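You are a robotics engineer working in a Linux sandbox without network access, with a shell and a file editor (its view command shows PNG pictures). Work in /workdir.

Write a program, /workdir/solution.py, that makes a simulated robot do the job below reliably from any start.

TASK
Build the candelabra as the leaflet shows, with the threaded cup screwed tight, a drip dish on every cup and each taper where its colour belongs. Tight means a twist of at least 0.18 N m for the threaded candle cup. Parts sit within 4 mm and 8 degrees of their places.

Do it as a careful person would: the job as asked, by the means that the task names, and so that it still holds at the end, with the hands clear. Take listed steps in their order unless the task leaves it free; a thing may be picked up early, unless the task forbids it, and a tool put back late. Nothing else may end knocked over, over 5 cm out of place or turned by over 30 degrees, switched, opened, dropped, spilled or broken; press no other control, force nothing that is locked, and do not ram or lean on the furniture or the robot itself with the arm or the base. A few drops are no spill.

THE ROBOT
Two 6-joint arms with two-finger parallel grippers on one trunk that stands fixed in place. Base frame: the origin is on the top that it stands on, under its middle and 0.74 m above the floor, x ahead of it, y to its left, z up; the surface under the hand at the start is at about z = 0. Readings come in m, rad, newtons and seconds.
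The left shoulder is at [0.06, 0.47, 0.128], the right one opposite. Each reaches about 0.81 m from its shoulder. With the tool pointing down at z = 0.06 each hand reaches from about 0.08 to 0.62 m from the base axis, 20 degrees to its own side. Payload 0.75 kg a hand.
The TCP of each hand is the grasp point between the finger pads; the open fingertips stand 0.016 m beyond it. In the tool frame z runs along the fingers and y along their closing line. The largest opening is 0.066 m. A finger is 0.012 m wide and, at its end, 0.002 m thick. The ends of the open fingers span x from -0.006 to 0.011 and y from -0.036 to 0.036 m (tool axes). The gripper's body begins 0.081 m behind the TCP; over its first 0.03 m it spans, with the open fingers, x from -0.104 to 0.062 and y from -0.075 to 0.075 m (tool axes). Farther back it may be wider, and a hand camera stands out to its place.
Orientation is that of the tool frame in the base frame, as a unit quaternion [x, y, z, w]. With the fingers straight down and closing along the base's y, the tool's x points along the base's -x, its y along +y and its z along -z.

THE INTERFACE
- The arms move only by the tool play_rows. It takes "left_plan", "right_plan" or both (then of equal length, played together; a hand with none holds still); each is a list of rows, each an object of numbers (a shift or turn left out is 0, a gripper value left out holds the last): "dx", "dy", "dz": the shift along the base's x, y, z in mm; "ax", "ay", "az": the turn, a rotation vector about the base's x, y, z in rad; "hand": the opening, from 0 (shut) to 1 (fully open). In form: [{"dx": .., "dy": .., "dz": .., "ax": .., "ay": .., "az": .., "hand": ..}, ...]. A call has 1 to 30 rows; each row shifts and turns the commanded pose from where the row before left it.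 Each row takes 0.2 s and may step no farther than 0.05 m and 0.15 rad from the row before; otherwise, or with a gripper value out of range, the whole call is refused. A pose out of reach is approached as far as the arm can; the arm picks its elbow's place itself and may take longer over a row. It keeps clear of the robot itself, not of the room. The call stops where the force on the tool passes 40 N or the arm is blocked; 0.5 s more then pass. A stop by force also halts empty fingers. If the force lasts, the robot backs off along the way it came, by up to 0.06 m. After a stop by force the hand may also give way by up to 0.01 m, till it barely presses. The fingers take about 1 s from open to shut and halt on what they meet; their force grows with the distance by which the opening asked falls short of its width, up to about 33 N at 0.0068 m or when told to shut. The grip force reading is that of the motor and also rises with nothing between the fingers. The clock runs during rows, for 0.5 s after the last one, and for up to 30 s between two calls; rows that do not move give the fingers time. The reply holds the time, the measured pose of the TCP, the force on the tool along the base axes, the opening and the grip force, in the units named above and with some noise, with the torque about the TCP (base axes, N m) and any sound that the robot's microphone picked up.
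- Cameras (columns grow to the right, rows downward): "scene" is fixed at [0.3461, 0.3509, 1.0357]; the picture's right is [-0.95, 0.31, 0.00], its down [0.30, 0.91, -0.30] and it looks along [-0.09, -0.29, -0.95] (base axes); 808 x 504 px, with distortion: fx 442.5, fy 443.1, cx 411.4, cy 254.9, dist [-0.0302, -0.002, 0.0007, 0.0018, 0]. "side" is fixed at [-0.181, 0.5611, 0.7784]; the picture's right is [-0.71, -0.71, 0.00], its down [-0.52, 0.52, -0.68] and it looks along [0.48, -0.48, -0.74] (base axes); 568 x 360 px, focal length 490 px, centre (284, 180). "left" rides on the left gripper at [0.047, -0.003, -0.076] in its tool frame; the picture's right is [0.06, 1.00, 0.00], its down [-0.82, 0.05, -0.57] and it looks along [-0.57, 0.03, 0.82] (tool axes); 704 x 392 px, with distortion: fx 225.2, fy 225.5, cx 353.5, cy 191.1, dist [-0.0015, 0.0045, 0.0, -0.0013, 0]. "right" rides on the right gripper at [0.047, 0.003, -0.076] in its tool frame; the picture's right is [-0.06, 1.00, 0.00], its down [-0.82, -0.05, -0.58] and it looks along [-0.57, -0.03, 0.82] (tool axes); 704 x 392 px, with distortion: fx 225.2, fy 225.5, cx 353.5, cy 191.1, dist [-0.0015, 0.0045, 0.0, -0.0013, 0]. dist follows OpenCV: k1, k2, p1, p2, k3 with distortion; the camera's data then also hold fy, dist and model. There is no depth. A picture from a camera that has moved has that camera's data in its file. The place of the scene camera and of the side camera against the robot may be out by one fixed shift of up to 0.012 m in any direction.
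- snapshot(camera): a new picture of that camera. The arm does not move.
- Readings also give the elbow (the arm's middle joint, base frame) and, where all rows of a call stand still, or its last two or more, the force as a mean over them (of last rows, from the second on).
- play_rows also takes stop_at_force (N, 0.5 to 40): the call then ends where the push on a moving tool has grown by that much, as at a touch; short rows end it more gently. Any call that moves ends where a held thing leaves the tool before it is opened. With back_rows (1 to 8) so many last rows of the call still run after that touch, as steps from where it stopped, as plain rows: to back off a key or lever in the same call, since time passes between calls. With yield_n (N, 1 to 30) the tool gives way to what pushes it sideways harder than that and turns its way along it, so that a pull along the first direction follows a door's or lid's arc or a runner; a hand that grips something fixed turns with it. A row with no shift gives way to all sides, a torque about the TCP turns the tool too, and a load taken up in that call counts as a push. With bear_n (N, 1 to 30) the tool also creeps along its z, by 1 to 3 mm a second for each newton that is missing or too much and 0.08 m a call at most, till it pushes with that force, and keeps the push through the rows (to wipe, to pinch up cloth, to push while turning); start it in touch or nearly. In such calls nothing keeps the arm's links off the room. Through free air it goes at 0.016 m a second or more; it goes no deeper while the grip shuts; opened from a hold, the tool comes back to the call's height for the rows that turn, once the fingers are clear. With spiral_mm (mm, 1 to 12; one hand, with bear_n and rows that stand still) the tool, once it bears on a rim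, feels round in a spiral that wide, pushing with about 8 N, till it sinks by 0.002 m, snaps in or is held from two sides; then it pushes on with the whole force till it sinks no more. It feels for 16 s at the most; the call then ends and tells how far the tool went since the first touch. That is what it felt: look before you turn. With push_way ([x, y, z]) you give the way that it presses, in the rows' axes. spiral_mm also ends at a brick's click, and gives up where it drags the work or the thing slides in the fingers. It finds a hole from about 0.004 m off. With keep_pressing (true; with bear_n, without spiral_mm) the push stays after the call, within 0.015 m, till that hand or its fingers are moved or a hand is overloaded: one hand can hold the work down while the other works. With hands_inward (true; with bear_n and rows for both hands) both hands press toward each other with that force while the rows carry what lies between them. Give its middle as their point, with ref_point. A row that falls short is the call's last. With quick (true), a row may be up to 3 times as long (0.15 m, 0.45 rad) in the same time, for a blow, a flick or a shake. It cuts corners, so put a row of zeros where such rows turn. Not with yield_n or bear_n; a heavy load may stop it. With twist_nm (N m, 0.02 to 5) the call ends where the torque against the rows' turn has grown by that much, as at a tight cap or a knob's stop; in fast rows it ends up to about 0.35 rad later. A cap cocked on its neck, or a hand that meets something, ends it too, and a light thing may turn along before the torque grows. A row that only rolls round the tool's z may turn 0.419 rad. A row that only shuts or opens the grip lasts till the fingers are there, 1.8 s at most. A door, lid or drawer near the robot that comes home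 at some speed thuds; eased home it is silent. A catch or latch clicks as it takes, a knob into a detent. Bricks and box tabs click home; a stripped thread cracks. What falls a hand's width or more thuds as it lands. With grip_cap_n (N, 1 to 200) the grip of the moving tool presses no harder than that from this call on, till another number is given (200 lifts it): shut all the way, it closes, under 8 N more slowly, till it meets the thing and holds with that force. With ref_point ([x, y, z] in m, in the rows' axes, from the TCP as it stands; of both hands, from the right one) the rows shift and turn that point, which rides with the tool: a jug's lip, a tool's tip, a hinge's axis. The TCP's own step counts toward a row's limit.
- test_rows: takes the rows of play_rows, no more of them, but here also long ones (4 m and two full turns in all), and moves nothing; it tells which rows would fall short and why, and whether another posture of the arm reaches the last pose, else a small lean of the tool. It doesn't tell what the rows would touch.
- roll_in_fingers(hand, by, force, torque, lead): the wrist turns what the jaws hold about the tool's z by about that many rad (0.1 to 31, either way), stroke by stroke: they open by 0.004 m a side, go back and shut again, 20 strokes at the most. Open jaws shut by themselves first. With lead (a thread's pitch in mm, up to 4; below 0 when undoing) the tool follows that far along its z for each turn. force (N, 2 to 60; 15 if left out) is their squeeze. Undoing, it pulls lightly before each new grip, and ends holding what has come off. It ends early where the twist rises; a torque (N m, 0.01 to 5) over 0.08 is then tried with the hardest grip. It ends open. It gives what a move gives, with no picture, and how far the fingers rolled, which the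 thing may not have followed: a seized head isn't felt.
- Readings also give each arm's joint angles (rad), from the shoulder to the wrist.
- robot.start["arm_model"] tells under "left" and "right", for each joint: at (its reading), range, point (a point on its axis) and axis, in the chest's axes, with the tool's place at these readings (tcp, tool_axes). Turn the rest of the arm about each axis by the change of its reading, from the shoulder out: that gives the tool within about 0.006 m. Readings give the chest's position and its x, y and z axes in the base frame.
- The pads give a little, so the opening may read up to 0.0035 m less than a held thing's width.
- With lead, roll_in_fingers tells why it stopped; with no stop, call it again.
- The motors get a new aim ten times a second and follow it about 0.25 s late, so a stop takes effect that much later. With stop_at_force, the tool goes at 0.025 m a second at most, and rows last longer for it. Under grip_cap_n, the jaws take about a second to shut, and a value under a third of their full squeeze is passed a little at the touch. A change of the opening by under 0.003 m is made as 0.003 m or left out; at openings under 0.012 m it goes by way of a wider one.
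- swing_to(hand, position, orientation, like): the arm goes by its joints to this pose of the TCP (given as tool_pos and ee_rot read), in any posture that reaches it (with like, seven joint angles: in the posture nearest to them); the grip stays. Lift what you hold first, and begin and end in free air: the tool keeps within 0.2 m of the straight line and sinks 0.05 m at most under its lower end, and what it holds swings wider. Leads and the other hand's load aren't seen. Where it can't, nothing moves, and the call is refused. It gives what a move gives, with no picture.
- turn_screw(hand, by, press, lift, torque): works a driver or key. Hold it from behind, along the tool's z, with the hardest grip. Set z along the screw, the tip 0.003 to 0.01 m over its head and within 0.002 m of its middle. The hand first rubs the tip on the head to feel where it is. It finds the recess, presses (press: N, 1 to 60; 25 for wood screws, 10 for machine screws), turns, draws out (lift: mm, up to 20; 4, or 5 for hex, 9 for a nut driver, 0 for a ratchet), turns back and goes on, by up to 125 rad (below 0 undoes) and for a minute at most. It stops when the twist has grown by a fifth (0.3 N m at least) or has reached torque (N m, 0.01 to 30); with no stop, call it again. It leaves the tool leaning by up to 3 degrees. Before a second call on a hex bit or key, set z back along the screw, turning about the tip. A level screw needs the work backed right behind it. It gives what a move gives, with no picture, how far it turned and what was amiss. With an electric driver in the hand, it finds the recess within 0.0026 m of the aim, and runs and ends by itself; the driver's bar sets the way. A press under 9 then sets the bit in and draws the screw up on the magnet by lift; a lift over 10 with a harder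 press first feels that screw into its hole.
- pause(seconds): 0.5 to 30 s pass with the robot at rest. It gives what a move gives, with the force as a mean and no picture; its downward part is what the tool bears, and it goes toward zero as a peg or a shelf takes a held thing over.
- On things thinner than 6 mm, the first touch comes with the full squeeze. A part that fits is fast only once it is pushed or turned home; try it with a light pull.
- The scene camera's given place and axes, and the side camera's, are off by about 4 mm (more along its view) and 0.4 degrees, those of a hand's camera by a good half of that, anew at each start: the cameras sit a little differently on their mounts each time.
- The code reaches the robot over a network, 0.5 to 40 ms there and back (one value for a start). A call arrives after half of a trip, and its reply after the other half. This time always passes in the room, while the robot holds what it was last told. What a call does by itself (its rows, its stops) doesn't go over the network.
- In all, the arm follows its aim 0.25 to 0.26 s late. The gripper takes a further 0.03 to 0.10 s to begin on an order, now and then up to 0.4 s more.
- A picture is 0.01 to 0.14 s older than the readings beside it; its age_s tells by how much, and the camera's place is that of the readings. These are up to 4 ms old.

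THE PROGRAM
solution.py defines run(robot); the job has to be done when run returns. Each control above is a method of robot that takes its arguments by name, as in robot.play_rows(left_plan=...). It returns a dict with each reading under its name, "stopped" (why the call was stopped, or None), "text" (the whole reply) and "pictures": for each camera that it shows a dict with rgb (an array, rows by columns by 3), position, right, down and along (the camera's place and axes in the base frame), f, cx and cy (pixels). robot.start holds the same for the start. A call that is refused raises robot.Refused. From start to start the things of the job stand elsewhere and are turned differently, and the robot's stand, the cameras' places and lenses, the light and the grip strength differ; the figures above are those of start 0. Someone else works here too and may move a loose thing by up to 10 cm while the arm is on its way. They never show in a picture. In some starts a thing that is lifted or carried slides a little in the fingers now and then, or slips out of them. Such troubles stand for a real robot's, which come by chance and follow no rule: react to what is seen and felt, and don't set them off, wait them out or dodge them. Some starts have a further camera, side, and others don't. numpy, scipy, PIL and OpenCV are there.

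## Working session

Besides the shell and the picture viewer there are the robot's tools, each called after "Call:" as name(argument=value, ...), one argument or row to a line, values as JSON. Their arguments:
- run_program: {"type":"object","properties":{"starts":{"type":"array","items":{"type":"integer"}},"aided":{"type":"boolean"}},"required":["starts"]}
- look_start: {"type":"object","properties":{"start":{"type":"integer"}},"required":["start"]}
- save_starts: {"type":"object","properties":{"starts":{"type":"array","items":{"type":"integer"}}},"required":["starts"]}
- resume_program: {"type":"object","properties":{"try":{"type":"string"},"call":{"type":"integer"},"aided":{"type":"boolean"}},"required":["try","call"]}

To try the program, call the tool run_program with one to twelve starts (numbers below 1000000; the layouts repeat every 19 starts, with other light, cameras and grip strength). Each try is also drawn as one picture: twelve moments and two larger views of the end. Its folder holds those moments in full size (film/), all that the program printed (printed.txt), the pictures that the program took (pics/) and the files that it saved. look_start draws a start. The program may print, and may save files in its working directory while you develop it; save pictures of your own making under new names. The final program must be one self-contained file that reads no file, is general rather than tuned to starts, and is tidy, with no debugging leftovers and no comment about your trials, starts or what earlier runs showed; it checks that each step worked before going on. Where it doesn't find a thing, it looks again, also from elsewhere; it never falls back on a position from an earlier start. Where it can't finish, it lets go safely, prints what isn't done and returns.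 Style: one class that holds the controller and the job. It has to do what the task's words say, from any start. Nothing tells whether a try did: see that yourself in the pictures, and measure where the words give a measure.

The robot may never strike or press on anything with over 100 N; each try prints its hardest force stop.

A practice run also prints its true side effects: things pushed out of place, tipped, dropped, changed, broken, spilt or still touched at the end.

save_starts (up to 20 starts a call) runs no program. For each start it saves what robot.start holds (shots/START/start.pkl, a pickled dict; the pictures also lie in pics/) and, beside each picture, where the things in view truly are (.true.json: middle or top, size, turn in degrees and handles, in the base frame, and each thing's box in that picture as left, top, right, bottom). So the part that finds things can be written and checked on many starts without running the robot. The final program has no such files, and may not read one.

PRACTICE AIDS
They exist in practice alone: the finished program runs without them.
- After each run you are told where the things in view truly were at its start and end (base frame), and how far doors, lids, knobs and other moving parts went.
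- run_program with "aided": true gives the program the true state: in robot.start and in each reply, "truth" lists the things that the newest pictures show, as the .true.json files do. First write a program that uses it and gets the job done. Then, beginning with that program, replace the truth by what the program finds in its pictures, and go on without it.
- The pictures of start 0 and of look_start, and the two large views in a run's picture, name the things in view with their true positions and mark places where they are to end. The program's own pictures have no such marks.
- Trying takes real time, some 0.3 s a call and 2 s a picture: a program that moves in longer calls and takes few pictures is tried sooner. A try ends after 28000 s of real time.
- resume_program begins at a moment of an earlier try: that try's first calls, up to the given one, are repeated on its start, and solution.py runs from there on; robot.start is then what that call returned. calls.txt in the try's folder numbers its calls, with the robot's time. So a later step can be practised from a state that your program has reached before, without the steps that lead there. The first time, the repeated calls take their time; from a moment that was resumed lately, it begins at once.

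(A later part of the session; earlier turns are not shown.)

```bash
cd /workdir && cat src/p1.py src/p2.py
```

```text
"""Builds the candelabra of the leaflet with a two-armed robot.

The parts are found by their colour and outline, and their known shapes are then fitted to the edges
in the pictures.  One Kalman filter holds the poses of the parts together with the errors of the arms
and cameras, so that a hand can be steered by what its own camera sees.
"""
from functools import lru_cache
from itertools import islice
from types import SimpleNamespace as Record

import cv2
import numpy as np
from scipy.spatial import cKDTree
from scipy.spatial.transform import Rotation

MM = 0.001
DEGREE = np.pi / 180

# The arms: waist (limits counted towards the trunk), shoulder, elbow, forearm roll, wrist pitch, wrist roll.
UPPER_ARM = np.array([0.0595, 0.0, 0.3])
FOREARM = 0.3
HAND_LENGTH = 0.2
JOINT_LOW = np.array([-1.6, -1.45, 0.5, -2.4, 0.3, -2.9])
JOINT_HIGH = np.array([1.315, 1.15, 2.95, 2.4, 2.1, 2.9])
JOINT_READINGS = [0, 1, 3, 4, 5, 6]

# The soft joints: rad by which one trails its aim, and rad more of that and of sag for each N m that it bears.
JOINT_FRICTION = np.array([3, 10, 3, 2.5, 4, 3]) * 0.001
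LOAD_FRICTION = np.array([0, 1.85, 1.5, 0, 0, 0]) * 0.001
JOINT_SAG = np.array([0, 3.6, 2.2, 7, 0, 0]) * 0.001
FULL_OPENING = 66 * MM
FINGERTIP = 16 * MM
ROW_UNITS = np.array([1000, 1000, 1000, 1, 1, 1])

# Errors of an arm: joint offsets, sag, backlash, a part that wanders with the posture, base and tool.
ARM_SPREAD = 0.001 * np.array([25, 25, 25, 30, 30, 60, 8, 15, 30, 30, 2, 2, 2, 2, 2, 2,
                               2, 2, 3, 4, 4, 5, 4, 4, 3, 2, 2, 2])
BACKLASH, WANDER, BASE, TOOL = slice(10, 16), slice(16, 22), slice(22, 25), slice(25, 28)

# Colours as stretches between two values of log red/green, log blue/green and log brightness, all
# taken against the green of the table.
COLOURS = {
    "table": [((0.02, 0.01, -0.5), (0.0, 0.0, 0.0)), ((-0.03, -0.02, 0.0), (0.06, 0.03, 0.35))],
    "grey": [((0.19, 0.10, -0.1), (0.26, 0.13, 0.5))],
    "dark": [((0.22, 0.13, -1.2), (0.23, 0.13, -0.3))],
    "white": [((0.25, 0.11, 0.45), (0.26, 0.14, 0.9))],
    "blue": [((0.04, 0.28, 0.1), (0.14, 0.22, 0.0)), ((0.04, 0.27, 0.5), (0.17, 0.19, 0.45))],
    "pink": [((0.64, 0.17, 0.0), (0.38, 0.18, 0.4)), ((0.64, 0.17, 0.2), (0.48, 0.14, -0.2))],
    "cream": [((0.32, 0.0, 0.1), (0.29, 0.07, 0.7))],
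    "brass": [((0.52, -0.42, 0.1), (0.3, -0.1, 0.6)), ((0.45, -0.3, -0.2), (0.32, -0.14, -0.1)),
              ((0.48, -0.42, 0.4), (0.3, -0.3, 0.5))],
    "wood": [((0.54, -0.13, 0.0), (0.42, -0.05, -0.3)), ((0.52, -0.14, 0.2), (0.38, -0.06, 0.4))],
}
COLOUR_SPREAD = np.array([0.05, 0.05, 0.22], np.float32)

TABLE = ((-0.07, 0.72), (-0.6, 0.62))  # the stretch of x and of y in which things are looked for
THINGS = [("leaflet", "white"), ("foot", "brass"), ("long arm", "brass"), ("short arm", "brass"), ("cup", "brass"),
          ("bead", "white"), ("collar", "blue"), ("taper", "pink"), ("taper", "pink"), ("taper", "blue"),
          ("taper", "blue"), ("taper", "cream"), ("rack", "wood"), *[("dish", "grey")] * 5]

# The tilts (degrees) at which a thing comes to rest: as it is laid out, and after a fall.
RESTS = {"long arm": (0, 102, 180), "short arm": (0, 102, 180), "bead": (0, 90), "cup": (90, 0, 180),
         "dish": (0, 180), "taper": (0, 90.5)}

# How a part is held: its width there, the heights on its axis at which it may be taken, and how far
# behind the fingertips that place lies when it stands and when it lies (mm).
GRIPS = {"foot": (40, (62,), 8, 8), "long arm": (36, (11,), 7, 7), "short arm": (36, (11,), 7, 7),
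         "bead": (39, (12,), 8, 11), "collar": (43, (6.5,), 3.5, 3.5), "cup": (27, (35,), 11, 12),
         "dish": (53, (7.5,), 3.5, 3.5), "taper": (19, (80, 100), 14, 6)}
GRIP_FORCE, HARDEST_GRIP = 20, 200
HOVER = 60 * MM
BEST_STAND = (0.29, 0.03)  # where both hands reach all round the candelabra
TIGHTENING_TORQUE = 0.28  # N m; enough over the 0.18 that are asked for to cover the friction in the reading
THREAD_LEAD = 0.2 * MM  # for each rad


def shift(x, y, z):
    pose = np.eye(4)
    pose[:3, 3] = x, y, z
    return pose


def turn(x, y, z):
    """The pose that turns by the given rotation vector."""
    pose = np.eye(4)
    pose[:3, :3] = cv2.Rodrigues(np.array([x, y, z], float))[0]
    return pose


def inverse(pose):
    return np.linalg.inv(pose)


def moved(pose, points):
    return points @ pose[:3, :3].T + pose[:3, 3]


def nudged(pose, twist):
    """The pose shifted by twist[:3] and turned about its own origin by twist[3:]."""
    result = turn(*twist[3:]) @ pose
    result[:3, 3] = pose[:3, 3] + twist[:3]
    return result


def difference(pose, other):
    """The twist that nudges `other` into `pose`."""
    rotation = Rotation.from_matrix(pose[:3, :3] @ other[:3, :3].T)
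    return np.r_[pose[:3, 3] - other[:3, 3], rotation.as_rotvec()]


def carry(lever):
    """The matrix that moves a twist's point of reference by the lever."""
    matrix = np.eye(6)
    matrix[:3, 3:] = np.cross(lever, np.eye(3))
    return matrix


def both(pose):
    """The matrix that turns both halves of a twist as the pose does."""
    return np.kron(np.eye(2), pose[:3, :3])


def spread(across, up=0.0, tilt=0.0, spin=0.0):
    """Standard deviations of a twist, given in mm and degrees."""
    return np.array([across * MM, across * MM, up * MM, tilt * DEGREE, tilt * DEGREE, spin * DEGREE])


def pointing(tilt):
    """The tool with its fingers down, leaning by `tilt` towards +x, closing along y."""
    return turn(0, np.pi - tilt, 0)


def arm_chain(shoulder, angles):
    """The tool's pose, and a point on and the direction of each joint's axis."""
    waist = turn(0, 0, angles[0])
    elbow = shoulder + moved(waist @ turn(0, angles[1], 0), UPPER_ARM)
    forearm = waist @ turn(0, angles[1] + angles[2], 0) @ turn(0, 0, angles[3])
    wrist = elbow + FOREARM * forearm[:3, 2]
    tool = forearm @ turn(0, angles[4], 0) @ turn(0, 0, angles[5])
    tool[:3, 3] = wrist + HAND_LENGTH * tool[:3, 2]
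    points = np.array([shoulder, shoulder, elbow, wrist, wrist, wrist])
    axes = np.array([waist[:3, 2], waist[:3, 1], waist[:3, 1], forearm[:3, 2], forearm[:3, 1], tool[:3, 2]])
    return tool, points, axes


def arm_jacobian(tool, points, axes):
    return np.vstack([np.cross(axes, tool[:3, 3] - points).T, axes.T])


def arm_angles(shoulder, tool):
    """The joint angles for a pose of the tool, or for many; a pose too far away gives the stretched arm."""
    x, y, z = np.moveaxis(tool[..., :3, 3] - HAND_LENGTH * tool[..., :3, 2] - shoulder, -1, 0)
    upper, kink = np.hypot(UPPER_ARM[0], UPPER_ARM[2]), np.arctan2(UPPER_ARM[0], UPPER_ARM[2])
    bend = np.arccos(np.clip((x * x + y * y + z * z - upper ** 2 - FOREARM ** 2) / (2 * upper * FOREARM), -1, 1))
    waist = np.arctan2(y, x)
    lean = np.arctan2(np.hypot(x, y), z) - np.arctan2(FOREARM * np.sin(bend), upper + FOREARM * np.cos(bend))
    ahead, left, up = np.moveaxis(tool[..., :3, :3], (-2, -1), (0, 1))
    ahead, left = np.cos(waist) * ahead + np.sin(waist) * left, np.cos(waist) * left - np.sin(waist) * ahead
    across, along = (np.cos(lean + bend + angle) * ahead - np.sin(lean + bend + angle) * up for angle in (0, -np.pi / 2))
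    return np.stack([waist, lean - kink, bend + kink, np.arctan2(left[2], across[2]),
                     np.arccos(np.clip(along[2], -1, 1)), np.arctan2(along[1], -along[0])], axis=-1)


def gravity_load(tool, points, axes):
    """Rough torques of the links' own weight about shoulder, elbow, forearm roll and wrist pitch."""
    masses = (((points[1] + points[2]) / 2, 0.8, 2), ((points[2] + points[3]) / 2, 0.7, 3),
              (points[3] + 0.08 * tool[:3, 2], 0.9, 6))
    load = np.zeros(6)
    for middle, mass, joints in masses:
        lever = middle - points[:joints]
        load[:joints] += 9.81 * mass * (lever[:, 0] * axes[:joints, 1] - lever[:, 1] * axes[:joints, 0])
    return load[1:5]


def ring(radius, z, count=40):
    angles = np.arange(count) * 2 * np.pi / count
    return np.c_[radius * np.cos(angles), radius * np.sin(angles), np.full(count, z)]


def lathe(profile, count=40):
    return np.array([ring(radius, z, count) for radius, z in profile])


def square_ring(half, z):
    points = ring(1, z)
    points[:, :2] *= half / np.abs(points[:, :2]).max(axis=1, keepdims=True)
    return points


def octagon(half, flat, z):
    quarter = [np.array([[half, -flat, z], [half, flat, z]])]
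    return np.vstack([moved(turn(0, 0, side * np.pi / 2), quarter[0]) for side in range(4)])


def prism(sections):
    """A closed solid through rectangles (x0, x1, y0, y1, z)."""
    rings = np.array([[[x1, y0, z], [x1, y1, z], [x0, y1, z], [x0, y0, z]] for x0, x1, y0, y1, z in sections], float)
    return np.array([np.tile(rings[0].mean(axis=0), (4, 1)), *rings, np.tile(rings[-1].mean(axis=0), (4, 1))])


def branch_lofts(reach):
    """An arm of the candelabra: a hub with a square hole, two curved rods and two cups."""
    hub = np.array([square_ring(8.25, 18.1), square_ring(8.25, 2), square_ring(10.25, 0), ring(17.2, 0),
                    ring(17.2, 18.1), square_ring(8.25, 18.1)])
    cup = lathe([(0, 0), (8.5, 0), (8.5, 11), (19.1, 20.5), (13.5, 20.5), (13.5, 46), (10.6, 46),
                 (10.6, 22), (0, 22)], 32)
    along = np.r_[17 + (reach - 17) * np.array([0, 0.12, 0.25, 0.4, 0.55, 0.7]), reach - 8]
    heights = np.array([12, 15.8, 19.6, 17.5, 13.3, 9.9, 7])
    slopes = np.arctan(np.gradient(heights, along))
    rod = np.array([moved(shift(x, 0, z) @ turn(0, np.pi / 2 - slope, 0), ring(3.75, 0, 16))
                    for x, z, slope in zip(along, heights, slopes)])
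    return [hub, cup + [reach, 0, 0], cup - [reach, 0, 0], rod, rod * [-1, -1, 1]]


def lofts_of(kind):
    """The surfaces of a kind of thing in mm, each a stack of closed rings."""
    if kind in ("long arm", "short arm"):
        return branch_lofts(110 if kind == "long arm" else 80)
    if kind.endswith("finger") or kind.endswith("fingertip"):
        lofts = [prism([(-11.9, 20.3, 0, 27.9, -44), (-1.8, 8.15, 0, 1.75, 16)]),
                 prism([(-16, 28, 0, 34, -66), (-14, 28, 0, 34, -52), (-11, 17, 0, 34, -40)])]
        if kind.endswith("tip"):
            lofts = [prism([(-8.2, 15.8, 0, 18.3, -22), (-1.8, 8.15, 0, 1.75, 16)])[1:]]
        return lofts if kind.startswith("first") else [(loft * [1, -1, 1])[:, ::-1] for loft in lofts]
    return {
        "foot": [lathe([(0, 0), (56, 0), (66.3, 6.2), (56, 12.5), (56, 17.5), (13.8, 37.4), (12.5, 47), (20, 62.2),
                        (12.3, 74.8), (12.3, 77.8), (19.1, 82.5), (19.1, 87.6), (0, 87.6)], 48)],
        "post": [np.array([octagon(7.95, 6.5, 0), octagon(7.95, 6.5, 63.4), octagon(5.9, 4.4, 67.7),
                           octagon(0, 0, 67.7)]), lathe([(3.7, 67.7), (3.7, 80.7), (2, 82), (0, 82)], 16)],
        "bead": [lathe([(10.6, 24), (10.6, 0), (16.5, 0), (19.7, 6), (20.3, 12), (19.7, 18), (16.5, 24), (10.6, 24)])],
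        "collar": [lathe([(10.8, 9.6), (10.8, 0), (21.9, 0), (21.9, 9.6), (10.8, 9.6)])],
        "cup": [lathe([(0, 10), (3.5, 10), (3.5, 1.5), (5.4, 0), (14.9, 0), (14.9, 13.2), (19, 17.1), (19, 20.2),
                       (13.55, 20.2), (13.55, 46), (10.6, 46), (10.6, 22), (0, 22)])],
        "dish": [lathe([(14.45, 3.6), (14.45, 0), (27.1, 0), (27.1, 11), (25.05, 11), (25.05, 3.6), (14.45, 3.6)])],
        "taper": [lathe([(0, 0), (10, 0), (9.1, 106), (1.6, 120), (0, 120)], 32)],
        "rack": [prism([(-23.5, 23.5, -130, 130, 0), (-23.5, 23.5, -130, 130, 30)])],
        "leaflet": [prism([(0, 3, -210, 210, 0), (155, 158, -210, 210, 252)])],
        "trunk": [np.concatenate([lathe([(0, 0), (50, 0), (50, 35), (35, 80)], 16),
                                  lathe([(35, 600), (0, 600)], 16) - [165, 0, 0]])],
    }[kind]


def surface_points(corners, spacing):
    """Points at about the given spacing on quadrilaterals."""
    points = []
    for a, b, c, d in corners:
        counts = [int(np.linalg.norm(side) / spacing) + 2 for side in (np.maximum(abs(b - a), abs(c - d)), d - a)]
        u, v = np.linspace(0, 1, counts[0])[:, None, None], np.linspace(0, 1, counts[1])[None, :, None]
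        points.append(((a + u * (b - a)) * (1 - v) + (d + u * (c - d)) * v).reshape(-1, 3))
    points = np.vstack(points)
    return points[np.unique(np.round(points / spacing), axis=0, return_index=True)[1]]


@lru_cache(maxsize=None)
def shape_of(kind):
    """The mesh of a kind of thing in metres, with its edges and a cloud of points on its surface."""
    vertices, quads = np.zeros((0, 3)), []
    for loft in lofts_of(kind):
        index = len(vertices) + np.arange(loft.shape[0] * loft.shape[1]).reshape(loft.shape[:2])
        after = np.roll(index, -1, axis=1)
        quads.append(np.stack([index[:-1], after[:-1], after[1:], index[1:]], axis=-1).reshape(-1, 4))
        vertices = np.vstack([vertices, loft.reshape(-1, 3) * MM])
    quads = np.vstack(quads)
    corners = vertices[quads]
    normals = np.cross(corners[:, 2] - corners[:, 0], corners[:, 3] - corners[:, 1])
    normals /= np.linalg.norm(normals, axis=1, keepdims=True)
    same = np.unique(np.round(vertices * 1e6) + 0.0, axis=0, return_inverse=True)[1].ravel()
    ends = np.c_[quads.ravel(), np.roll(quads, -1, axis=1).ravel()]
    key = same[ends].min(axis=1) * len(vertices) + same[ends].max(axis=1)
    order = np.argsort(key, kind="stable")
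    order = order[same[ends[order, 0]] != same[ends[order, 1]]]
    shared = np.flatnonzero(np.diff(key[order]) == 0)
    faces = np.c_[order[shared], order[shared + 1]] // 4
    creased = (normals[faces[:, 0]] * normals[faces[:, 1]]).sum(axis=1) < np.cos(28 * DEGREE)
    low, high = vertices.min(axis=0), vertices.max(axis=0)
    mirrors = (corners[..., 2].min(axis=1) == 0) & (kind == "dish")  # these faces look like the table
    return Record(vertices=vertices, quads=quads, normals=normals, centres=corners.mean(axis=1), faces=faces,
                  mirrors=mirrors,
                  edges=ends[order[shared]], creased=creased, middle=(low + high) / 2,
                  radius=np.linalg.norm(high - low) / 2,
                  cloud=surface_points(corners, (10 if kind in ("leaflet", "trunk") else 4) * MM))


def make_view(picture):
    """A picture with its lens, its gradients and its colours against the table's green."""
    rgb = picture["rgb"].astype(np.float32)
    image, soft = cv2.GaussianBlur(rgb, (0, 0), 0.7), cv2.GaussianBlur(rgb, (0, 0), 1.2)
    across, down = cv2.Sobel(soft, -1, 1, 0) / 8, cv2.Sobel(soft, -1, 0, 1) / 8
    red, green, blue = np.moveaxis(np.log(image + 5), 2, 0)
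    tints = np.dstack([red - green, blue - green, green])
    table = (tints[..., 0] < -0.1) & (tints[..., 1] < -0.05) & (tints[..., 1] > -0.45)
    tints -= np.median(tints[table], axis=0) if table.mean() > 0.01 else np.float32([-0.25, -0.17, 5.0])
    return Record(image=image, tints=tints, size=np.array(rgb.shape[1::-1]), colours={},
                  gradients=np.dstack([(a * b).sum(axis=2) for a, b in ((across, across), (across, down), (down, down))]),
                  focal=np.array([picture["f"], picture.get("fy", picture["f"])]),
                  centre=np.array([picture["cx"], picture["cy"]]) - 0.5, lens=np.array(picture.get("dist", np.zeros(5))))


def camera_pose(picture):
    pose = shift(*picture["position"])
    left, _, right = np.linalg.svd(np.array([picture["right"], picture["down"], picture["along"]], float).T)
    pose[:3, :3] = left @ right
    return pose


def colour_map(view, colour):
    """For each pixel, how likely it shows the colour rather than the table or anything else."""
    def closeness(name):
        nearest = np.inf
        for start, end in np.float32(COLOURS[name]) / COLOUR_SPREAD:
            offset, way = view.tints / COLOUR_SPREAD - start, end - start
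            offset -= np.clip(offset @ way / (way @ way), 0, 1)[..., None] * way
            nearest = np.minimum(nearest, np.einsum("ijk,ijk->ij", offset, offset))
        return np.exp(-nearest / 2)

    if "table" not in view.colours:
        view.colours["table"] = closeness("table")
    if colour not in view.colours:
        own = closeness(colour)
        view.colours[colour] = own / (own + view.colours["table"] + 0.08)
    return view.colours[colour]


def project(view, points):
    """The pixels of points that are given in the camera's frame."""
    depth = np.maximum(points[..., 2], 1e-3)
    x, y = points[..., 0] / depth, points[..., 1] / depth
    k1, k2, p1, p2, k3 = view.lens
    square = np.minimum(x * x + y * y, 4)
    gain = 1 + square * (k1 + square * (k2 + square * k3))
    return np.stack([x * gain + 2 * p1 * x * y + p2 * (square + 2 * x * x),
                     y * gain + 2 * p2 * x * y + p1 * (square + 2 * y * y)], axis=-1) * view.focal + view.centre


def in_picture(view, points, border=4):
    pixels = project(view, points)
    return (points[..., 2] > 0.02) & (pixels > border).all(axis=-1) & (pixels < view.size - border - 1).all(axis=-1)


def sample(image, pixels):
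    return cv2.remap(image, np.float32(pixels), None, cv2.INTER_LINEAR, borderMode=cv2.BORDER_CONSTANT)


def screen(shape, pose):
    """The faces of a shape that look at the camera; `pose` is in the camera's frame."""
    normals = shape.normals @ pose[:3, :3].T
    corners = moved(pose, shape.vertices)[shape.quads]
    offsets = (normals * corners.mean(axis=1)).sum(axis=1)
    front = (offsets < 0) & (corners[..., 2] > 0.005).all(axis=1)
    flat = corners[front, :, :2] / corners[front, :, 2:]
    return Record(flat=flat, low=flat.min(axis=1), high=flat.max(axis=1), normals=normals[front], offsets=offsets[front])


def hidden(screens, points):
    """Which points, given in the camera's frame, lie behind one of the screens."""
    result = np.zeros(len(points), bool)
    flat = points[:, :2] / points[:, 2:]
    for faces in screens:
        if not len(faces.flat):
            continue
        near = np.flatnonzero(((flat > faces.low.min(axis=0)) & (flat < faces.high.max(axis=0))).all(axis=1) & ~result)
        x, y = flat[near, :1], flat[near, 1:]
        point, face = np.nonzero((x >= faces.low[:, 0]) & (x <= faces.high[:, 0])
                                 & (y >= faces.low[:, 1]) & (y <= faces.high[:, 1]))
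        point, corners = near[point], faces.flat[face]
        sides, arrows = np.roll(corners, -1, axis=1) - corners, flat[point, None] - corners
        inside = (sides[..., 0] * arrows[..., 1] - sides[..., 1] * arrows[..., 0] <= 1e-12).all(axis=1)
        share = faces.offsets[face] / np.minimum((points[point] * faces.normals[face]).sum(axis=1), -1e-12)
        result[point[inside & ((1 - share) * np.linalg.norm(points[point], axis=1) > 1.2 * MM)]] = True
    return result


def contour(view, shape, pose, screens, most=400):
    """Visible points on a shape's silhouette and creases, with their outward normals in the picture."""
    front = ((((inverse(pose)[:3, 3] - shape.centres) * shape.normals).sum(axis=1) > 0) & ~shape.mirrors)[shape.faces]
    rim = front[:, 0] != front[:, 1]
    vertices = moved(pose, shape.vertices)
    chosen = np.flatnonzero((rim | front[:, 0] & shape.creased) & (vertices[shape.edges, 2] > 0.02).all(axis=1))
    ends = project(view, vertices)[shape.edges[chosen]]
    inside = (ends.max(axis=1) > 0).all(axis=1) & (ends.min(axis=1) < view.size).all(axis=1)
    chosen, ends = chosen[inside], ends[inside]
    lengths = np.minimum(np.linalg.norm(ends[:, 1] - ends[:, 0], axis=1), 400) + 1e-9
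    step = max(2.0, lengths.sum() / most / 2)
    marks = np.arange(step / 2, lengths.sum(), step)
    which = np.searchsorted(np.cumsum(lengths), marks)
    share = ((np.cumsum(lengths)[which] - marks) / lengths[which])[:, None]
    chosen = chosen[which]
    start, end = vertices[shape.edges[chosen, 0]], vertices[shape.edges[chosen, 1]]
    points = start * share + end * (1 - share)
    keep = in_picture(view, points)
    keep[keep] = ~hidden([screen(shape, pose), *screens], points[keep])
    chosen, points, tangents = chosen[keep], points[keep], (end - start)[keep]
    pixels = project(view, points)
    normals = (project(view, points + 1e-3 * tangents) - pixels)[:, ::-1] * [1, -1]
    normals /= np.linalg.norm(normals, axis=1, keepdims=True) + 1e-12
    outward = shape.normals[shape.faces[chosen]].sum(axis=1) @ pose[:3, :3].T
    normals[((project(view, points + 1e-5 * outward) - pixels) * normals).sum(axis=1) < 0] *= -1
    beside = points + np.c_[2 * normals / view.focal * points[:, 2:], np.zeros(len(points))]
    return Record(points=moved(inverse(pose), points), normals=normals, rim=rim[chosen],
                  outline=rim[chosen] & (shape.mirrors.any() | ~hidden([screen(shape, pose)], 3 * beside)))


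def likeness(view, colours, line, pixels):
    """Scores placings (rows of pixels) of a contour by the colour step and the edge along it."""
    inner, outer = sample(colours, pixels - 1.3 * line.normals), sample(colours, pixels + 1.7 * line.normals)
    x, y = line.normals.T
    strength = np.einsum("ijk,jk->ij", sample(view.gradients, pixels), np.float32(np.c_[x * x, 2 * x * y, y * y]))
    edge = np.sqrt(np.clip(strength, 0, 100)) / 10
    step = (inner - outer) @ line.outline / max(line.outline.sum(), 0.2 * len(x))
    return (step + edge[:, line.rim].sum(axis=1) / max(line.rim.sum(), 1)) / 2


def nearest_edges(view, pixels, normals, reach):
    """How far along its normal the likeliest edge lies from each pixel, and how strong that edge is."""
    steps = np.arange(-reach - 1, reach + 1.01, 0.5)
    lines = pixels[:, None] + steps[:, None] * normals[:, None]
    profile = sum(sample(view.image, lines + side * normals[:, None, ::-1] * [1, -1]) for side in (-1, 0, 1)) / 3
    slope = np.linalg.norm(profile[:, 2:] - profile[:, :-2], axis=2)
    before, peak, after, steps = slope[:, :-2], slope[:, 1:-1], slope[:, 2:], steps[2:-2]
    merit = ((peak >= before) & (peak > after)) * np.minimum(peak, 40) * np.exp(-0.5 * (steps / (0.6 * reach)) ** 2)
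    best = np.arange(len(merit)), merit.argmax(axis=1)
    fraction = (before - after)[best] / np.minimum((before - 2 * peak + after)[best], -1e-6)
    return steps[best[1]] + 0.25 * np.clip(fraction, -1, 1), np.where(merit[best] > 0, peak[best], 0)


def pixel_jacobian(view, pose, points):
    """How the pixels of a shape's points move with a twist of its pose."""
    seen = moved(pose, points)
    by_shift = np.stack([project(view, seen + 1e-6 * axis) - project(view, seen) for axis in np.eye(3)], axis=2) * 1e6
    return np.dstack([by_shift, np.cross((seen - pose[:3, 3])[:, None], by_shift)])


def edge_evidence(view, pose, line, reach):
    """The normal equations that pull a contour onto the picture's edges, and the share that lies on them."""
    pixels = project(view, moved(pose, line.points))
    gaps, strengths = nearest_edges(view, pixels, line.normals, reach)
    weights = np.clip((strengths - 3) / 12, 0, 1) / (1 + (gaps / (0.3 * reach)) ** 2) ** 2
    rows = np.einsum("ij,ijk->ik", line.normals, pixel_jacobian(view, pose, line.points))
    slack = 0.8 + 0.15 * MM * view.focal[0] / moved(pose, line.points)[:, 2]
    agreement = ((np.abs(gaps) < slack) & (strengths > 4))[line.rim].sum() / max(line.rim.sum(), 1)
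    return rows.T @ (rows * weights[:, None]), rows.T @ (gaps * weights), agreement, weights.mean()
```

```bash
cd /workdir && cat src/p3.py src/p4.py
```

```text
def grounded(kind, attitude):
    """The pose in which a thing that is turned so touches the table, with its middle over the origin."""
    shape = shape_of(kind)
    x, y, _ = moved(attitude, shape.middle)
    return shift(-x, -y, -moved(attitude, shape.vertices)[:, 2].min()) @ attitude


def rests_of(kind, fallen):
    """For each way in which a kind of thing may rest, its poses over the origin of the table."""
    if kind == "leaflet":
        return [[turn(0, 0, yaw * DEGREE) for yaw in range(-40, 40, 2)]]
    ways = []
    for tilt in RESTS.get(kind, (0,))[:None if fallen else 1]:
        rest = shift(0, 0, 8 * MM * (kind == "taper" and tilt == 0)) @ grounded(kind, turn(tilt * DEGREE, 0, 0))
        span = 2 * np.pi if tilt % 180 else np.pi * (kind in ("long arm", "short arm", "rack"))
        ways.append([turn(0, 0, yaw) @ rest for yaw in np.arange(0, span + 0.01, 9 * MM / shape_of(kind).radius)])
    return ways


def likely_poses(view, to_camera, colours, kind, rests, count):
    """The poses on the table in which a shape covers its colour best, and no more than that."""
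    shape = shape_of(kind)
    step = (8 if kind == "leaflet" else 3) * MM
    spots = np.stack(np.meshgrid(*[np.arange(low, high, step) for low, high in TABLE], [0.0]), axis=-1).reshape(-1, 3)
    inside = shape.cloud[np.linspace(0, len(shape.cloud) - 1, 48).astype(int)]
    nearby = cv2.dilate(colours, np.ones((7, 7), np.uint8))
    middles = moved(to_camera, spots + moved(rests[0], shape.middle) * [kind == "leaflet", 0, 1])
    pixels = np.clip(project(view, middles), 0, view.size - 1).astype(int)
    spots = spots[in_picture(view, middles, 0) & (nearby[pixels[:, 1], pixels[:, 0]] > 0.4)][:30000]
    if not len(spots):
        return []
    ways = ring(1, 0, 16)
    scores = []
    for rest in rests:
        cloud = moved(rest, shape.cloud)
        around = cloud[(cloud @ ways.T).argmax(axis=0)] + 9 * MM * ways
        probes = np.vstack([moved(rest, inside), around]) @ to_camera[:3, :3].T
        values = sample(colours, project(view, np.float32(moved(to_camera, spots)[:, None] + probes)))
        scores.append(values[:, :len(inside)].mean(axis=1) - 0.8 * values[:, len(inside):].mean(axis=1))
    best, scores, poses = np.argmax(scores, axis=0), np.max(scores, axis=0), []
    while len(poses) < count and scores.max() > 0.15:
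        peak = scores.argmax()
        poses.append(shift(*spots[peak]) @ rests[best[peak]])
        scores[np.linalg.norm(spots - spots[peak], axis=1) < 15 * MM] = 0
    return poses


def align(view, colours, shape, pose, prior, screens):
    """Fits a shape to the picture from a pose in the camera's frame that is known to the covariance `prior`."""
    line = contour(view, shape, pose, screens, most=150)
    if line.rim.sum() < 12:
        return None
    motion = pixel_jacobian(view, pose, line.points)
    values, vectors = np.linalg.eigh(prior)
    root, twist = vectors * np.sqrt(np.maximum(values, 0)), np.zeros(6)
    blur = np.sqrt(((motion @ root) ** 2).sum(axis=(1, 2)).mean())
    if blur > 1.2:
        pixels, random, draw = project(view, moved(pose, line.points)), np.random.default_rng(0), np.zeros(6)
        for scale, count in ((1.4, 60 * blur ** 2), (min(1.0, 4 / blur), 500), (min(0.5, 1.5 / blur), 300)):
            draws = np.vstack([draw, draw + scale * random.standard_normal((int(min(count, 6000)), 6))])
            shifts = np.float32(draws @ root.T) @ np.float32(motion.reshape(-1, 6).T)
            scores = likeness(view, colours, line, np.float32(pixels) + shifts.reshape(len(draws), -1, 2))
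            draw = draws[np.argmax(scores - 0.004 * (draws ** 2).sum(axis=1))]
        twist = root @ draw
    for reaches in ((4, 3, 3), (2, 2, 2)):
        line = contour(view, shape, nudged(pose, twist), screens)
        if line.rim.sum() < 12:
            return None
        for reach in reaches:
            weight, pull, agreement, support = edge_evidence(view, nudged(pose, twist), line, reach)
            pull = pull + weight @ twist
            twist = prior @ np.linalg.solve(np.eye(6) + weight @ prior, pull)
    pose = nudged(pose, twist)
    pixels = project(view, moved(pose, line.points))[None]
    inner = pixels[:, line.rim] - 1.5 * line.normals[line.rim]
    return Record(pose=pose, weight=weight, pull=pull - weight @ twist, agreement=agreement, size=line.rim.sum(),
                  support=support, score=likeness(view, colours, line, pixels)[0], colour=sample(colours, inner).mean(),
                  table=sample(view.colours["table"], inner).mean())


@lru_cache(maxsize=None)
def hand_spheres(opening):
    """Spheres (x, y, z, radius) that cover the gripper, for an opening in whole mm."""
    finger = shape_of("first finger").cloud
    finger = finger[np.unique(np.round(finger / (7 * MM)), axis=0, return_index=True)[1]]
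    finger = np.c_[finger + [0, opening * MM / 2, 0], np.zeros(len(finger))]
    spheres = [finger, finger * [1, -1, 1, 1], [[0, 0, z, 0.04] for z in (-0.14, -0.17, -0.2)]]
    for box in (((-32, 32), (-75, 75), (-125, -76)), ((-104, -30), (-28, 28), (-150, -81)),
                ((30, 66), (-25, 25), (-120, -66))):
        grid = np.meshgrid(*[np.linspace(low + 10, high - 10, (high - low) // 20 + 1) for low, high in box], [14])
        spheres.append(np.stack(grid, axis=-1).reshape(-1, 4) * MM)
    return np.vstack(spheres)


def link_spheres(points):
    """Spheres that cover the upper arm and the forearm."""
    centres = np.vstack([np.linspace(points[1], points[2], 8), np.linspace(points[2], points[3], 9)])
    return np.c_[centres, np.full(len(centres), 0.045)]


def placed(pose, spheres):
    return np.c_[moved(pose, spheres[:, :3]), spheres[:, 3]]


def clearance(obstacles, spheres, most=0.04):
    """The smallest gap between the spheres and the obstacles, up to `most`."""
    for radius in np.unique(spheres[:, 3])[::-1]:
        if most > 0:
            gaps = obstacles.query(spheres[spheres[:, 3] == radius, :3], distance_upper_bound=radius + most)[0] - radius
            most = min(most, gaps.min())
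    return most


def headroom(spheres):
    """The smallest gap between the spheres and the table."""
    return (spheres[:, 2] - spheres[:, 3]).min()


@lru_cache(maxsize=None)
def surface_of(kind):
    return cKDTree(shape_of(kind).cloud)


def body_room(angles):
    """How far the hand keeps from its own shoulder, and the wrist from the waist's axis, beyond what they must."""
    _, lean, bend, roll, pitch, _ = np.moveaxis(angles, -1, 0)
    across = UPPER_ARM[0] * np.cos(bend) - UPPER_ARM[2] * np.sin(bend)
    along = UPPER_ARM[0] * np.sin(bend) + UPPER_ARM[2] * np.cos(bend) + FOREARM
    palm = np.sqrt(across ** 2 + along ** 2 + 0.13 ** 2
                   + 2 * 0.13 * (across * np.sin(pitch) * np.cos(roll) + along * np.cos(pitch)))
    return np.minimum(palm - 0.18, across * np.cos(lean + bend) + along * np.sin(lean + bend) - 0.06)


def strain(hand, angles):
    """How awkward a posture is, or each of many; infinite beyond the joints' limits."""
    angles = angles * [-np.sign(hand.shoulder[1]), 1, 1, 1, 1, 1]
    margins, room = np.minimum(angles - JOINT_LOW, JOINT_HIGH - angles), body_room(angles) - 0.015
    cost = np.exp(-np.abs(margins) / [0.08, 0.2, 0.2, 0.2, 0.2, 0.2]) + [0, 0, 0, 0.15, 0, 0.08] * angles ** 2
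    return np.where(np.minimum(margins.min(axis=-1), room) < 0, np.inf, cost.sum(axis=-1) + np.exp(-np.abs(room) / 0.02))


@lru_cache(maxsize=None)
def grasps_of(kind, purpose):
    """The ways to hold a part in order to "carry", "screw" or "turn" it, as poses of the tool in its frame."""
    def grasp(frame, tilt, depth, width, dislike, slack=20):
        pose = frame @ pointing(tilt * DEGREE) @ shift(-2 * MM * (purpose != "screw"), 0, depth * MM - FINGERTIP)
        return Record(pose=pose, point=frame[:3, 3], width=width, dislike=dislike,
                      opening=min(width + slack, int(FULL_OPENING / MM)))

    width, heights, standing, lying = GRIPS[kind]
    if purpose == "screw":
        return [grasp(shift(0, 0, heights[0] * MM), 0, standing, width, 0)]
    if purpose == "carry":
        return [grasp(turn(0, 0, azimuth * DEGREE) @ shift(0, 0, height * MM), tilt, standing, width,
                      0.1 * rank + ((tilt - 25) / 25) ** 2 + 0.5 * (azimuth / 90) ** 2)
                for rank, height in enumerate(heights) for tilt in (-20, 0, 15, 27, 40, 46, 52)
                for azimuth in (range(-90, 90, 10) if kind.endswith("arm") else (0,))]
    if kind.endswith("arm"):
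        return [grasp(shift(x * MM, 0, 18 * MM) @ turn(roll * DEGREE, 0, 0), tilt, 6, 7, 2 + abs(tilt) / 50, 13)
                for x in (-35, 35) for roll in (-140, -102, -60, -40, 40, 60, 102, 140) for tilt in (-20, 0, 20)]
    grasps = [grasp(shift(0, 0, heights[0] * MM), side * tilt, depth, width, abs(tilt - 45) / 50 + (slack < 20), slack)
              for side in (1, -1) for tilt in (35, 45, 55, 70, 90, 110, 135, 180)
              for depth, slack in ((lying, 20), (lying / 2, 12))]
    if kind == "cup":
        grasps += [grasp(shift(0, 0, 23 * MM) @ turn(side * np.pi / 2, 0, 0), 0, 10, 46, 2) for side in (1, -1)]
    return grasps


@lru_cache(maxsize=None)
def spins_of(kind):
    """The turns about its own axis that leave a part as it is."""
    return np.array([turn(0, 0, angle * DEGREE) for angle in range(0, 360, 180 if kind.endswith("arm") else 10)])
class CandelabraBuilder:
    """Controls the robot and builds the candelabra."""

    def __init__(self, robot):
        self.robot = robot
        self.state, self.covariance = np.zeros(0), np.zeros((0, 0))
        self.hands = [self.new_hand(name) for name in ("left", "right")]
        self.fixed_cameras = [self.new_body(name, local=camera_pose(picture), spreads=spread(8, 8, 0.5, 0.5))
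                              for name, picture in robot.start["pictures"].items() if name in ("scene", "side")]
        self.things = [self.new_body(kind, colour=colour) for kind, colour in THINGS]
        self.trunk = self.new_body("trunk", local=np.eye(4))
        self.foot = self.named("foot")[0]
        self.post = self.new_body("post", self.foot, shift(0, 0, 88 * MM), spread(0, spin=30), "brass")
        self.things.append(self.post)
        self.steps = self.leaflet_steps()
        self.mirages, self.setbacks, self.attempt, self.arranged = [], [], None, False

    # What is known: the poses of hands, cameras and things, in one filter.

    def new_states(self, spreads):
        index = slice(len(self.state), len(self.state) + len(spreads))
        self.state = np.pad(self.state, (0, len(spreads)))
        self.covariance = np.pad(self.covariance, (0, len(spreads)))
        self.covariance[index, index] = np.diag(spreads ** 2)
        return index

    def new_body(self, kind, parent=None, local=None, spreads=np.zeros(6), colour=None):
        """A camera or thing at a pose in its parent's frame; without a pose it is yet to be found."""
        return Record(index=self.new_states(spreads), kind=kind, parent=parent, local=local, colour=colour,
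                      last_seen=None, fallen=False)

    def new_hand(self, name):
        start = self.robot.start
        shoulder = np.add(start["chest position"], start["arm_model"][name]["point"][1])
        hand = Record(index=self.new_states(ARM_SPREAD), kind="hand", name=name, parent=None, shoulder=shoulder,
                      senses=np.array([-1, 1, 1, -1, 1, -1]) if name == "left" else np.ones(6), angles=None,
                      backlash=np.zeros(6), headings=np.zeros(6), bias=np.zeros(6), command_known=False, grasp=None,
                      free_height=0.0)
        self.state[hand.index][BACKLASH] = 0.002
        hand.fingers = [self.new_body(kind, hand) for kind in ("first finger", "second finger")]
        self.read(hand, start)
        hand.command = hand.reading
        mount = inverse(arm_chain(shoulder, hand.angles)[0]) @ camera_pose(start["pictures"][name])
        hand.camera = self.new_body(name, hand, mount, spread(4, 4, 0.2, 0.2))
        return hand

    def named(self, kind, colour=None):
        return [thing for thing in self.things if thing.kind == kind and colour in (None, thing.colour)]

    @staticmethod
    def lineage(body):
        """The body and all that it rests on."""
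        bodies = [body]
        while bodies[-1].parent is not None:
            bodies.append(bodies[-1].parent)
        return bodies

    def is_built(self, thing):
        return any(body is self.foot for body in self.lineage(thing))

    def known(self):
        return [thing for thing in self.things
                if all(body.kind == "hand" or body.local is not None for body in self.lineage(thing))]

    @staticmethod
    def joint_errors(hand, angles):
        """The matrix that gives the errors of the joints from the first states of an arm."""
        sag = np.eye(6)[:, 1:5] * gravity_load(*arm_chain(hand.shoulder, angles))
        return np.hstack([np.eye(6), sag, -np.diag(hand.backlash), np.eye(6)])

    def true_chain(self, hand):
        errors = self.state[hand.index]
        angles = hand.angles + hand.joint_errors @ errors[:BASE.start]
        tool, points, axes = arm_chain(hand.shoulder + errors[BASE], angles)
        return tool @ shift(*errors[TOOL]), points, axes

    def pose_of(self, body):
        if body is None:
            return np.eye(4)
        if body.kind == "hand":
            return self.true_chain(body)[0]
        return self.pose_of(body.parent) @ nudged(body.local, self.state[body.index])

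    def jacobian_of(self, body):
        """How a body's pose changes with the state."""
        jacobian = np.zeros((6, len(self.state)))
        if body.kind == "hand":
            tool, points, axes = self.true_chain(body)
            jacobian[:, body.index] = np.hstack([arm_jacobian(tool, points, axes) @ body.joint_errors,
                                                 np.eye(6)[:, :3], both(tool)[:, :3]])
            return jacobian
        parent = self.pose_of(body.parent)
        if body.parent is not None:
            jacobian = carry((self.pose_of(body) - parent)[:3, 3]) @ self.jacobian_of(body.parent)
        jacobian[:, body.index] += both(parent)
        return jacobian

    def seen_from(self, camera, body):
        """A body's pose in the frame of a camera, and how that changes with the state."""
        eye, pose = self.pose_of(camera), self.pose_of(body)
        jacobian = self.jacobian_of(body) - carry((pose - eye)[:3, 3]) @ self.jacobian_of(camera)
        return inverse(eye) @ pose, both(eye).T @ jacobian

    def attach(self, body, parent, pose, spreads):
        """Starts the estimate of a body anew, at a pose in the base frame."""
        body.parent, body.local = parent, inverse(self.pose_of(parent)) @ pose
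        self.state[body.index] = self.covariance[body.index] = self.covariance[:, body.index] = 0
        self.loosen(body, spreads)

    def loosen(self, body, spreads):
        self.covariance[body.index, body.index] += np.diag(spreads ** 2)

    def absorb(self, camera, body, fit):
        """Corrects the state by a fitted pose, trusting it no further than the shape's model goes."""
        sight = fit.pose[:3, 3]
        floor = np.diag(spread(0.15, 0.15, 0.25, 0.25) ** 2) * (400 if body.kind in ("rack", "leaflet") else 1)
        floor[:3, :3] += 0.008 ** 2 * np.outer(sight, sight) + 0.0005 ** 2 * (sight @ sight) * np.eye(3)
        soften = np.linalg.inv(np.eye(6) + fit.weight @ floor)
        weight, pull, before = soften @ fit.weight, soften @ fit.pull, self.state
        for _ in range(3):
            pose, jacobian = self.seen_from(camera, body)
            shared = self.covariance @ jacobian.T
            gain = shared @ np.linalg.inv(np.eye(6) + weight @ jacobian @ shared)
            self.state = before + gain @ (pull + weight @ (difference(fit.pose, pose) + jacobian @ (self.state - before)))
        self.covariance = self.covariance - gain @ weight @ shared.T
        self.covariance = (self.covariance + self.covariance.T) / 2

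    # Looking.

    def view_of(self, camera):
        view = make_view(self.robot.snapshot(camera=camera.kind)["pictures"][camera.kind])
        view.camera, view.fits = camera, {}
        return view

    def screens(self, view):
        """What may hide something else from the view, by the id of each body."""
        to_camera = inverse(self.pose_of(view.camera))
        bodies = self.known() + (view.camera.parent.fingers if view.camera.parent else [])
        return {id(body): screen(shape_of(body.kind), to_camera @ self.pose_of(body)) for body in bodies}

    def confirm(self, view, body, screens=None):
        """Fits a known body to the view and, if it is there, learns from it."""
        others = [faces for key, faces in (screens or self.screens(view)).items() if key != id(body)]
        pose, jacobian = self.seen_from(view.camera, body)
        fit = view.fits[id(body)] = align(view, colour_map(view, body.colour), shape_of(body.kind), pose,
                                          jacobian @ self.covariance @ jacobian.T, others)
        if fit is not None:
            fit.good = fit.agreement > 0.55 and fit.table < 0.35 and fit.colour > 0.15
            if fit.good:
                self.absorb(view.camera, body, fit)
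        return fit is not None and fit.good

    def study(self, view, first=()):
        """Confirms the known things in a view, those given and the largest first."""
        to_camera = inverse(self.pose_of(view.camera))

        def apparent_size(thing):
            shape = shape_of(thing.kind)
            points = moved(to_camera @ self.pose_of(thing), shape.cloud[::10])
            return in_picture(view, points).mean() * min(shape.radius, 0.07) / np.linalg.norm(points.mean(axis=0))

        sizes = {id(thing): apparent_size(thing) for thing in self.known()}
        things = [thing for thing in self.known() if sizes[id(thing)] * view.focal[0] > 12
                  and (thing is not self.post or self.post_turn_known())]
        things.sort(key=lambda thing: (thing.kind in ("leaflet", "rack"), id(thing) not in map(id, first), -sizes[id(thing)]))
        for _ in range(2):
            screens = self.screens(view)
            things = [thing for thing in things if not self.confirm(view, thing, screens)]

    def post_turn_known(self):
        return self.covariance[self.post.index, self.post.index][5, 5] < (10 * DEGREE) ** 2

    def shows(self, view, thing):
        """Whether the view bore out a thing, judged together with what is built on the same foot."""
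        built = self.is_built(thing)
        fits = [view.fits.get(id(other)) for other in self.known()
                if other is thing or built and self.is_built(other)]
        return sum(fit.size * (fit.good - 0.3) for fit in fits if fit is not None) > 0

    def look(self, hand, *wanted):
        """Takes a picture with a hand's camera, which has to show the wanted things about where they should be."""
        view = self.view_of(hand.camera)
        roots = [self.foot if self.is_built(thing) else thing for thing in wanted]
        self.study(view, roots)
        for thing, root in zip(wanted, roots):
            for doubt in (3, 9):
                if not self.shows(view, thing):
                    self.loosen(root, self.doubt_about(root, doubt))
                    self.study(view, [root])
            if not self.shows(view, thing) and root.parent is None:
                self.mirages.append((root.kind, self.pose_of(root)[:3, 3]))
                self.lose(root)
                raise RuntimeError(f"the {root.kind} isn't where it was")
        return view

    def doubt_about(self, thing, size):
        """How a thing may have moved unseen, by about `size` mm."""
        if thing.parent is not None and thing.parent.kind == "hand":
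            return np.array([size * MM, 0.1 * size * MM, size * MM, 0.5 * size * DEGREE, 2 * size * DEGREE, 0.5 * size * DEGREE])
        return self.resting_spread(thing, self.pose_of(thing), size, size / 2) * [1, 1, 0, 0.3, 0.3, 1]

    def missing(self):
        return [thing for thing in self.things if thing.local is None]

    def lose(self, thing, fallen=False):
        """Gives up the estimate of a thing's pose."""
        thing.last_seen, thing.fallen = self.pose_of(thing)[:3, 3], thing.fallen or fallen
        thing.parent = thing.local = None
        if thing is self.foot:
            self.loosen(self.post, spread(0, spin=30))

    def claim(self, view, least=0.62):
        """Searches a view for all things that are missing; a camera far away isn't believed twice about a place."""
        for thing in self.missing():
            for score, fit, pose in self.detect(view, thing):
                mirage = any(kind == thing.kind and np.linalg.norm(place - pose[:3, 3]) < 0.02 for kind, place in self.mirages)
                if score > least and fit.agreement > 0.3 and not (mirage and fit.pose[2, 3] > 0.25):
                    self.attach(thing, None, pose, self.resting_spread(thing, pose, 60, 15))
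                    self.absorb(view.camera, thing, fit)
                    break

    def detect(self, view, thing):
        """Searches the whole table in the view for things of one kind; gives the poses, best first."""
        eye, shape = self.pose_of(view.camera), shape_of(thing.kind)
        screens = self.screens(view)
        if thing.kind == "taper":
            screens.pop(id(self.named("rack")[0]), None)
        free = np.ones(view.size[::-1], np.float32)
        for faces in screens.values():
            for corners in project(view, np.dstack([faces.flat, np.ones(faces.flat.shape[:2])])):
                cv2.fillConvexPoly(free, np.int32(np.clip(corners, -4000, 4000) * 8), 0, shift=3)
        colours, found, screens = colour_map(view, thing.colour) * free, [], list(self.screens(view).values())
        for rests in rests_of(thing.kind, thing.fallen):
            for pose in likely_poses(view, inverse(eye), colours, thing.kind, rests, 10):
                prior = both(eye).T @ np.diag(self.resting_spread(thing, pose, 4, 3) ** 2) @ both(eye)
                fit = align(view, colours, shape, inverse(eye) @ pose, prior, screens)
                if fit is not None:
                    found.append((fit.score, fit, eye @ fit.pose))
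        return sorted(found, key=lambda entry: -entry[0])

    @staticmethod
    def resting_spread(thing, pose, across, spin):
        """How well a thing on the table is known; round things that stand upright have no spin."""
        if thing.kind == "taper":
            return spread(across, 1, 1.5, spin * (pose[2, 2] < 0.9))
        spins = thing.kind in ("long arm", "short arm", "rack", "leaflet") or pose[2, 2] < 0.9
        return spread(across, 0.2, 0.2 if pose[2, 2] > 0.9 else 3, spin * spins)

    def read(self, hand, reply):
        """Takes in a hand's readings."""
        hand.reading = shift(*reply[hand.name + "_tool_pos"])
        hand.reading[:3, :3] = Rotation.from_quat(reply[hand.name + "_ee_rot"]).as_matrix()
        hand.joints = np.array(reply[hand.name + "_joint angles"], float)
        angles = hand.joints[JOINT_READINGS] * hand.senses
        tool, points, axes = arm_chain(hand.shoulder, angles)
        weights = np.array([12, 12, 12, 1.4, 1.4, 1.4])
        jacobian = arm_jacobian(tool, points, axes) * weights[:, None]
        angles += np.linalg.solve(jacobian.T @ jacobian + np.eye(6), jacobian.T @ (weights * difference(hand.reading, tool)))
        if hand.angles is not None:
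            step = angles - hand.angles
            hand.backlash = np.clip(hand.backlash + step / 0.005, -1, 1)
            wander = np.arange(hand.index.start, hand.index.stop)[WANDER]
            kept = np.exp(-np.linalg.norm(step) / 0.5 - np.minimum(np.abs(step), 0.005) * 6)
            self.state[wander] *= kept
            self.covariance[wander] *= kept[:, None]
            self.covariance[:, wander] *= kept
            self.covariance[wander, wander] += (1 - kept ** 2) * ARM_SPREAD[WANDER] ** 2
        hand.angles, hand.joint_errors = angles, self.joint_errors(hand, angles)
        hand.gap = reply[hand.name + "_finger_gap"]
        for finger, side in zip(hand.fingers, (1, -1)):
            finger.local = shift(0, side * hand.gap / 2, 0)
```

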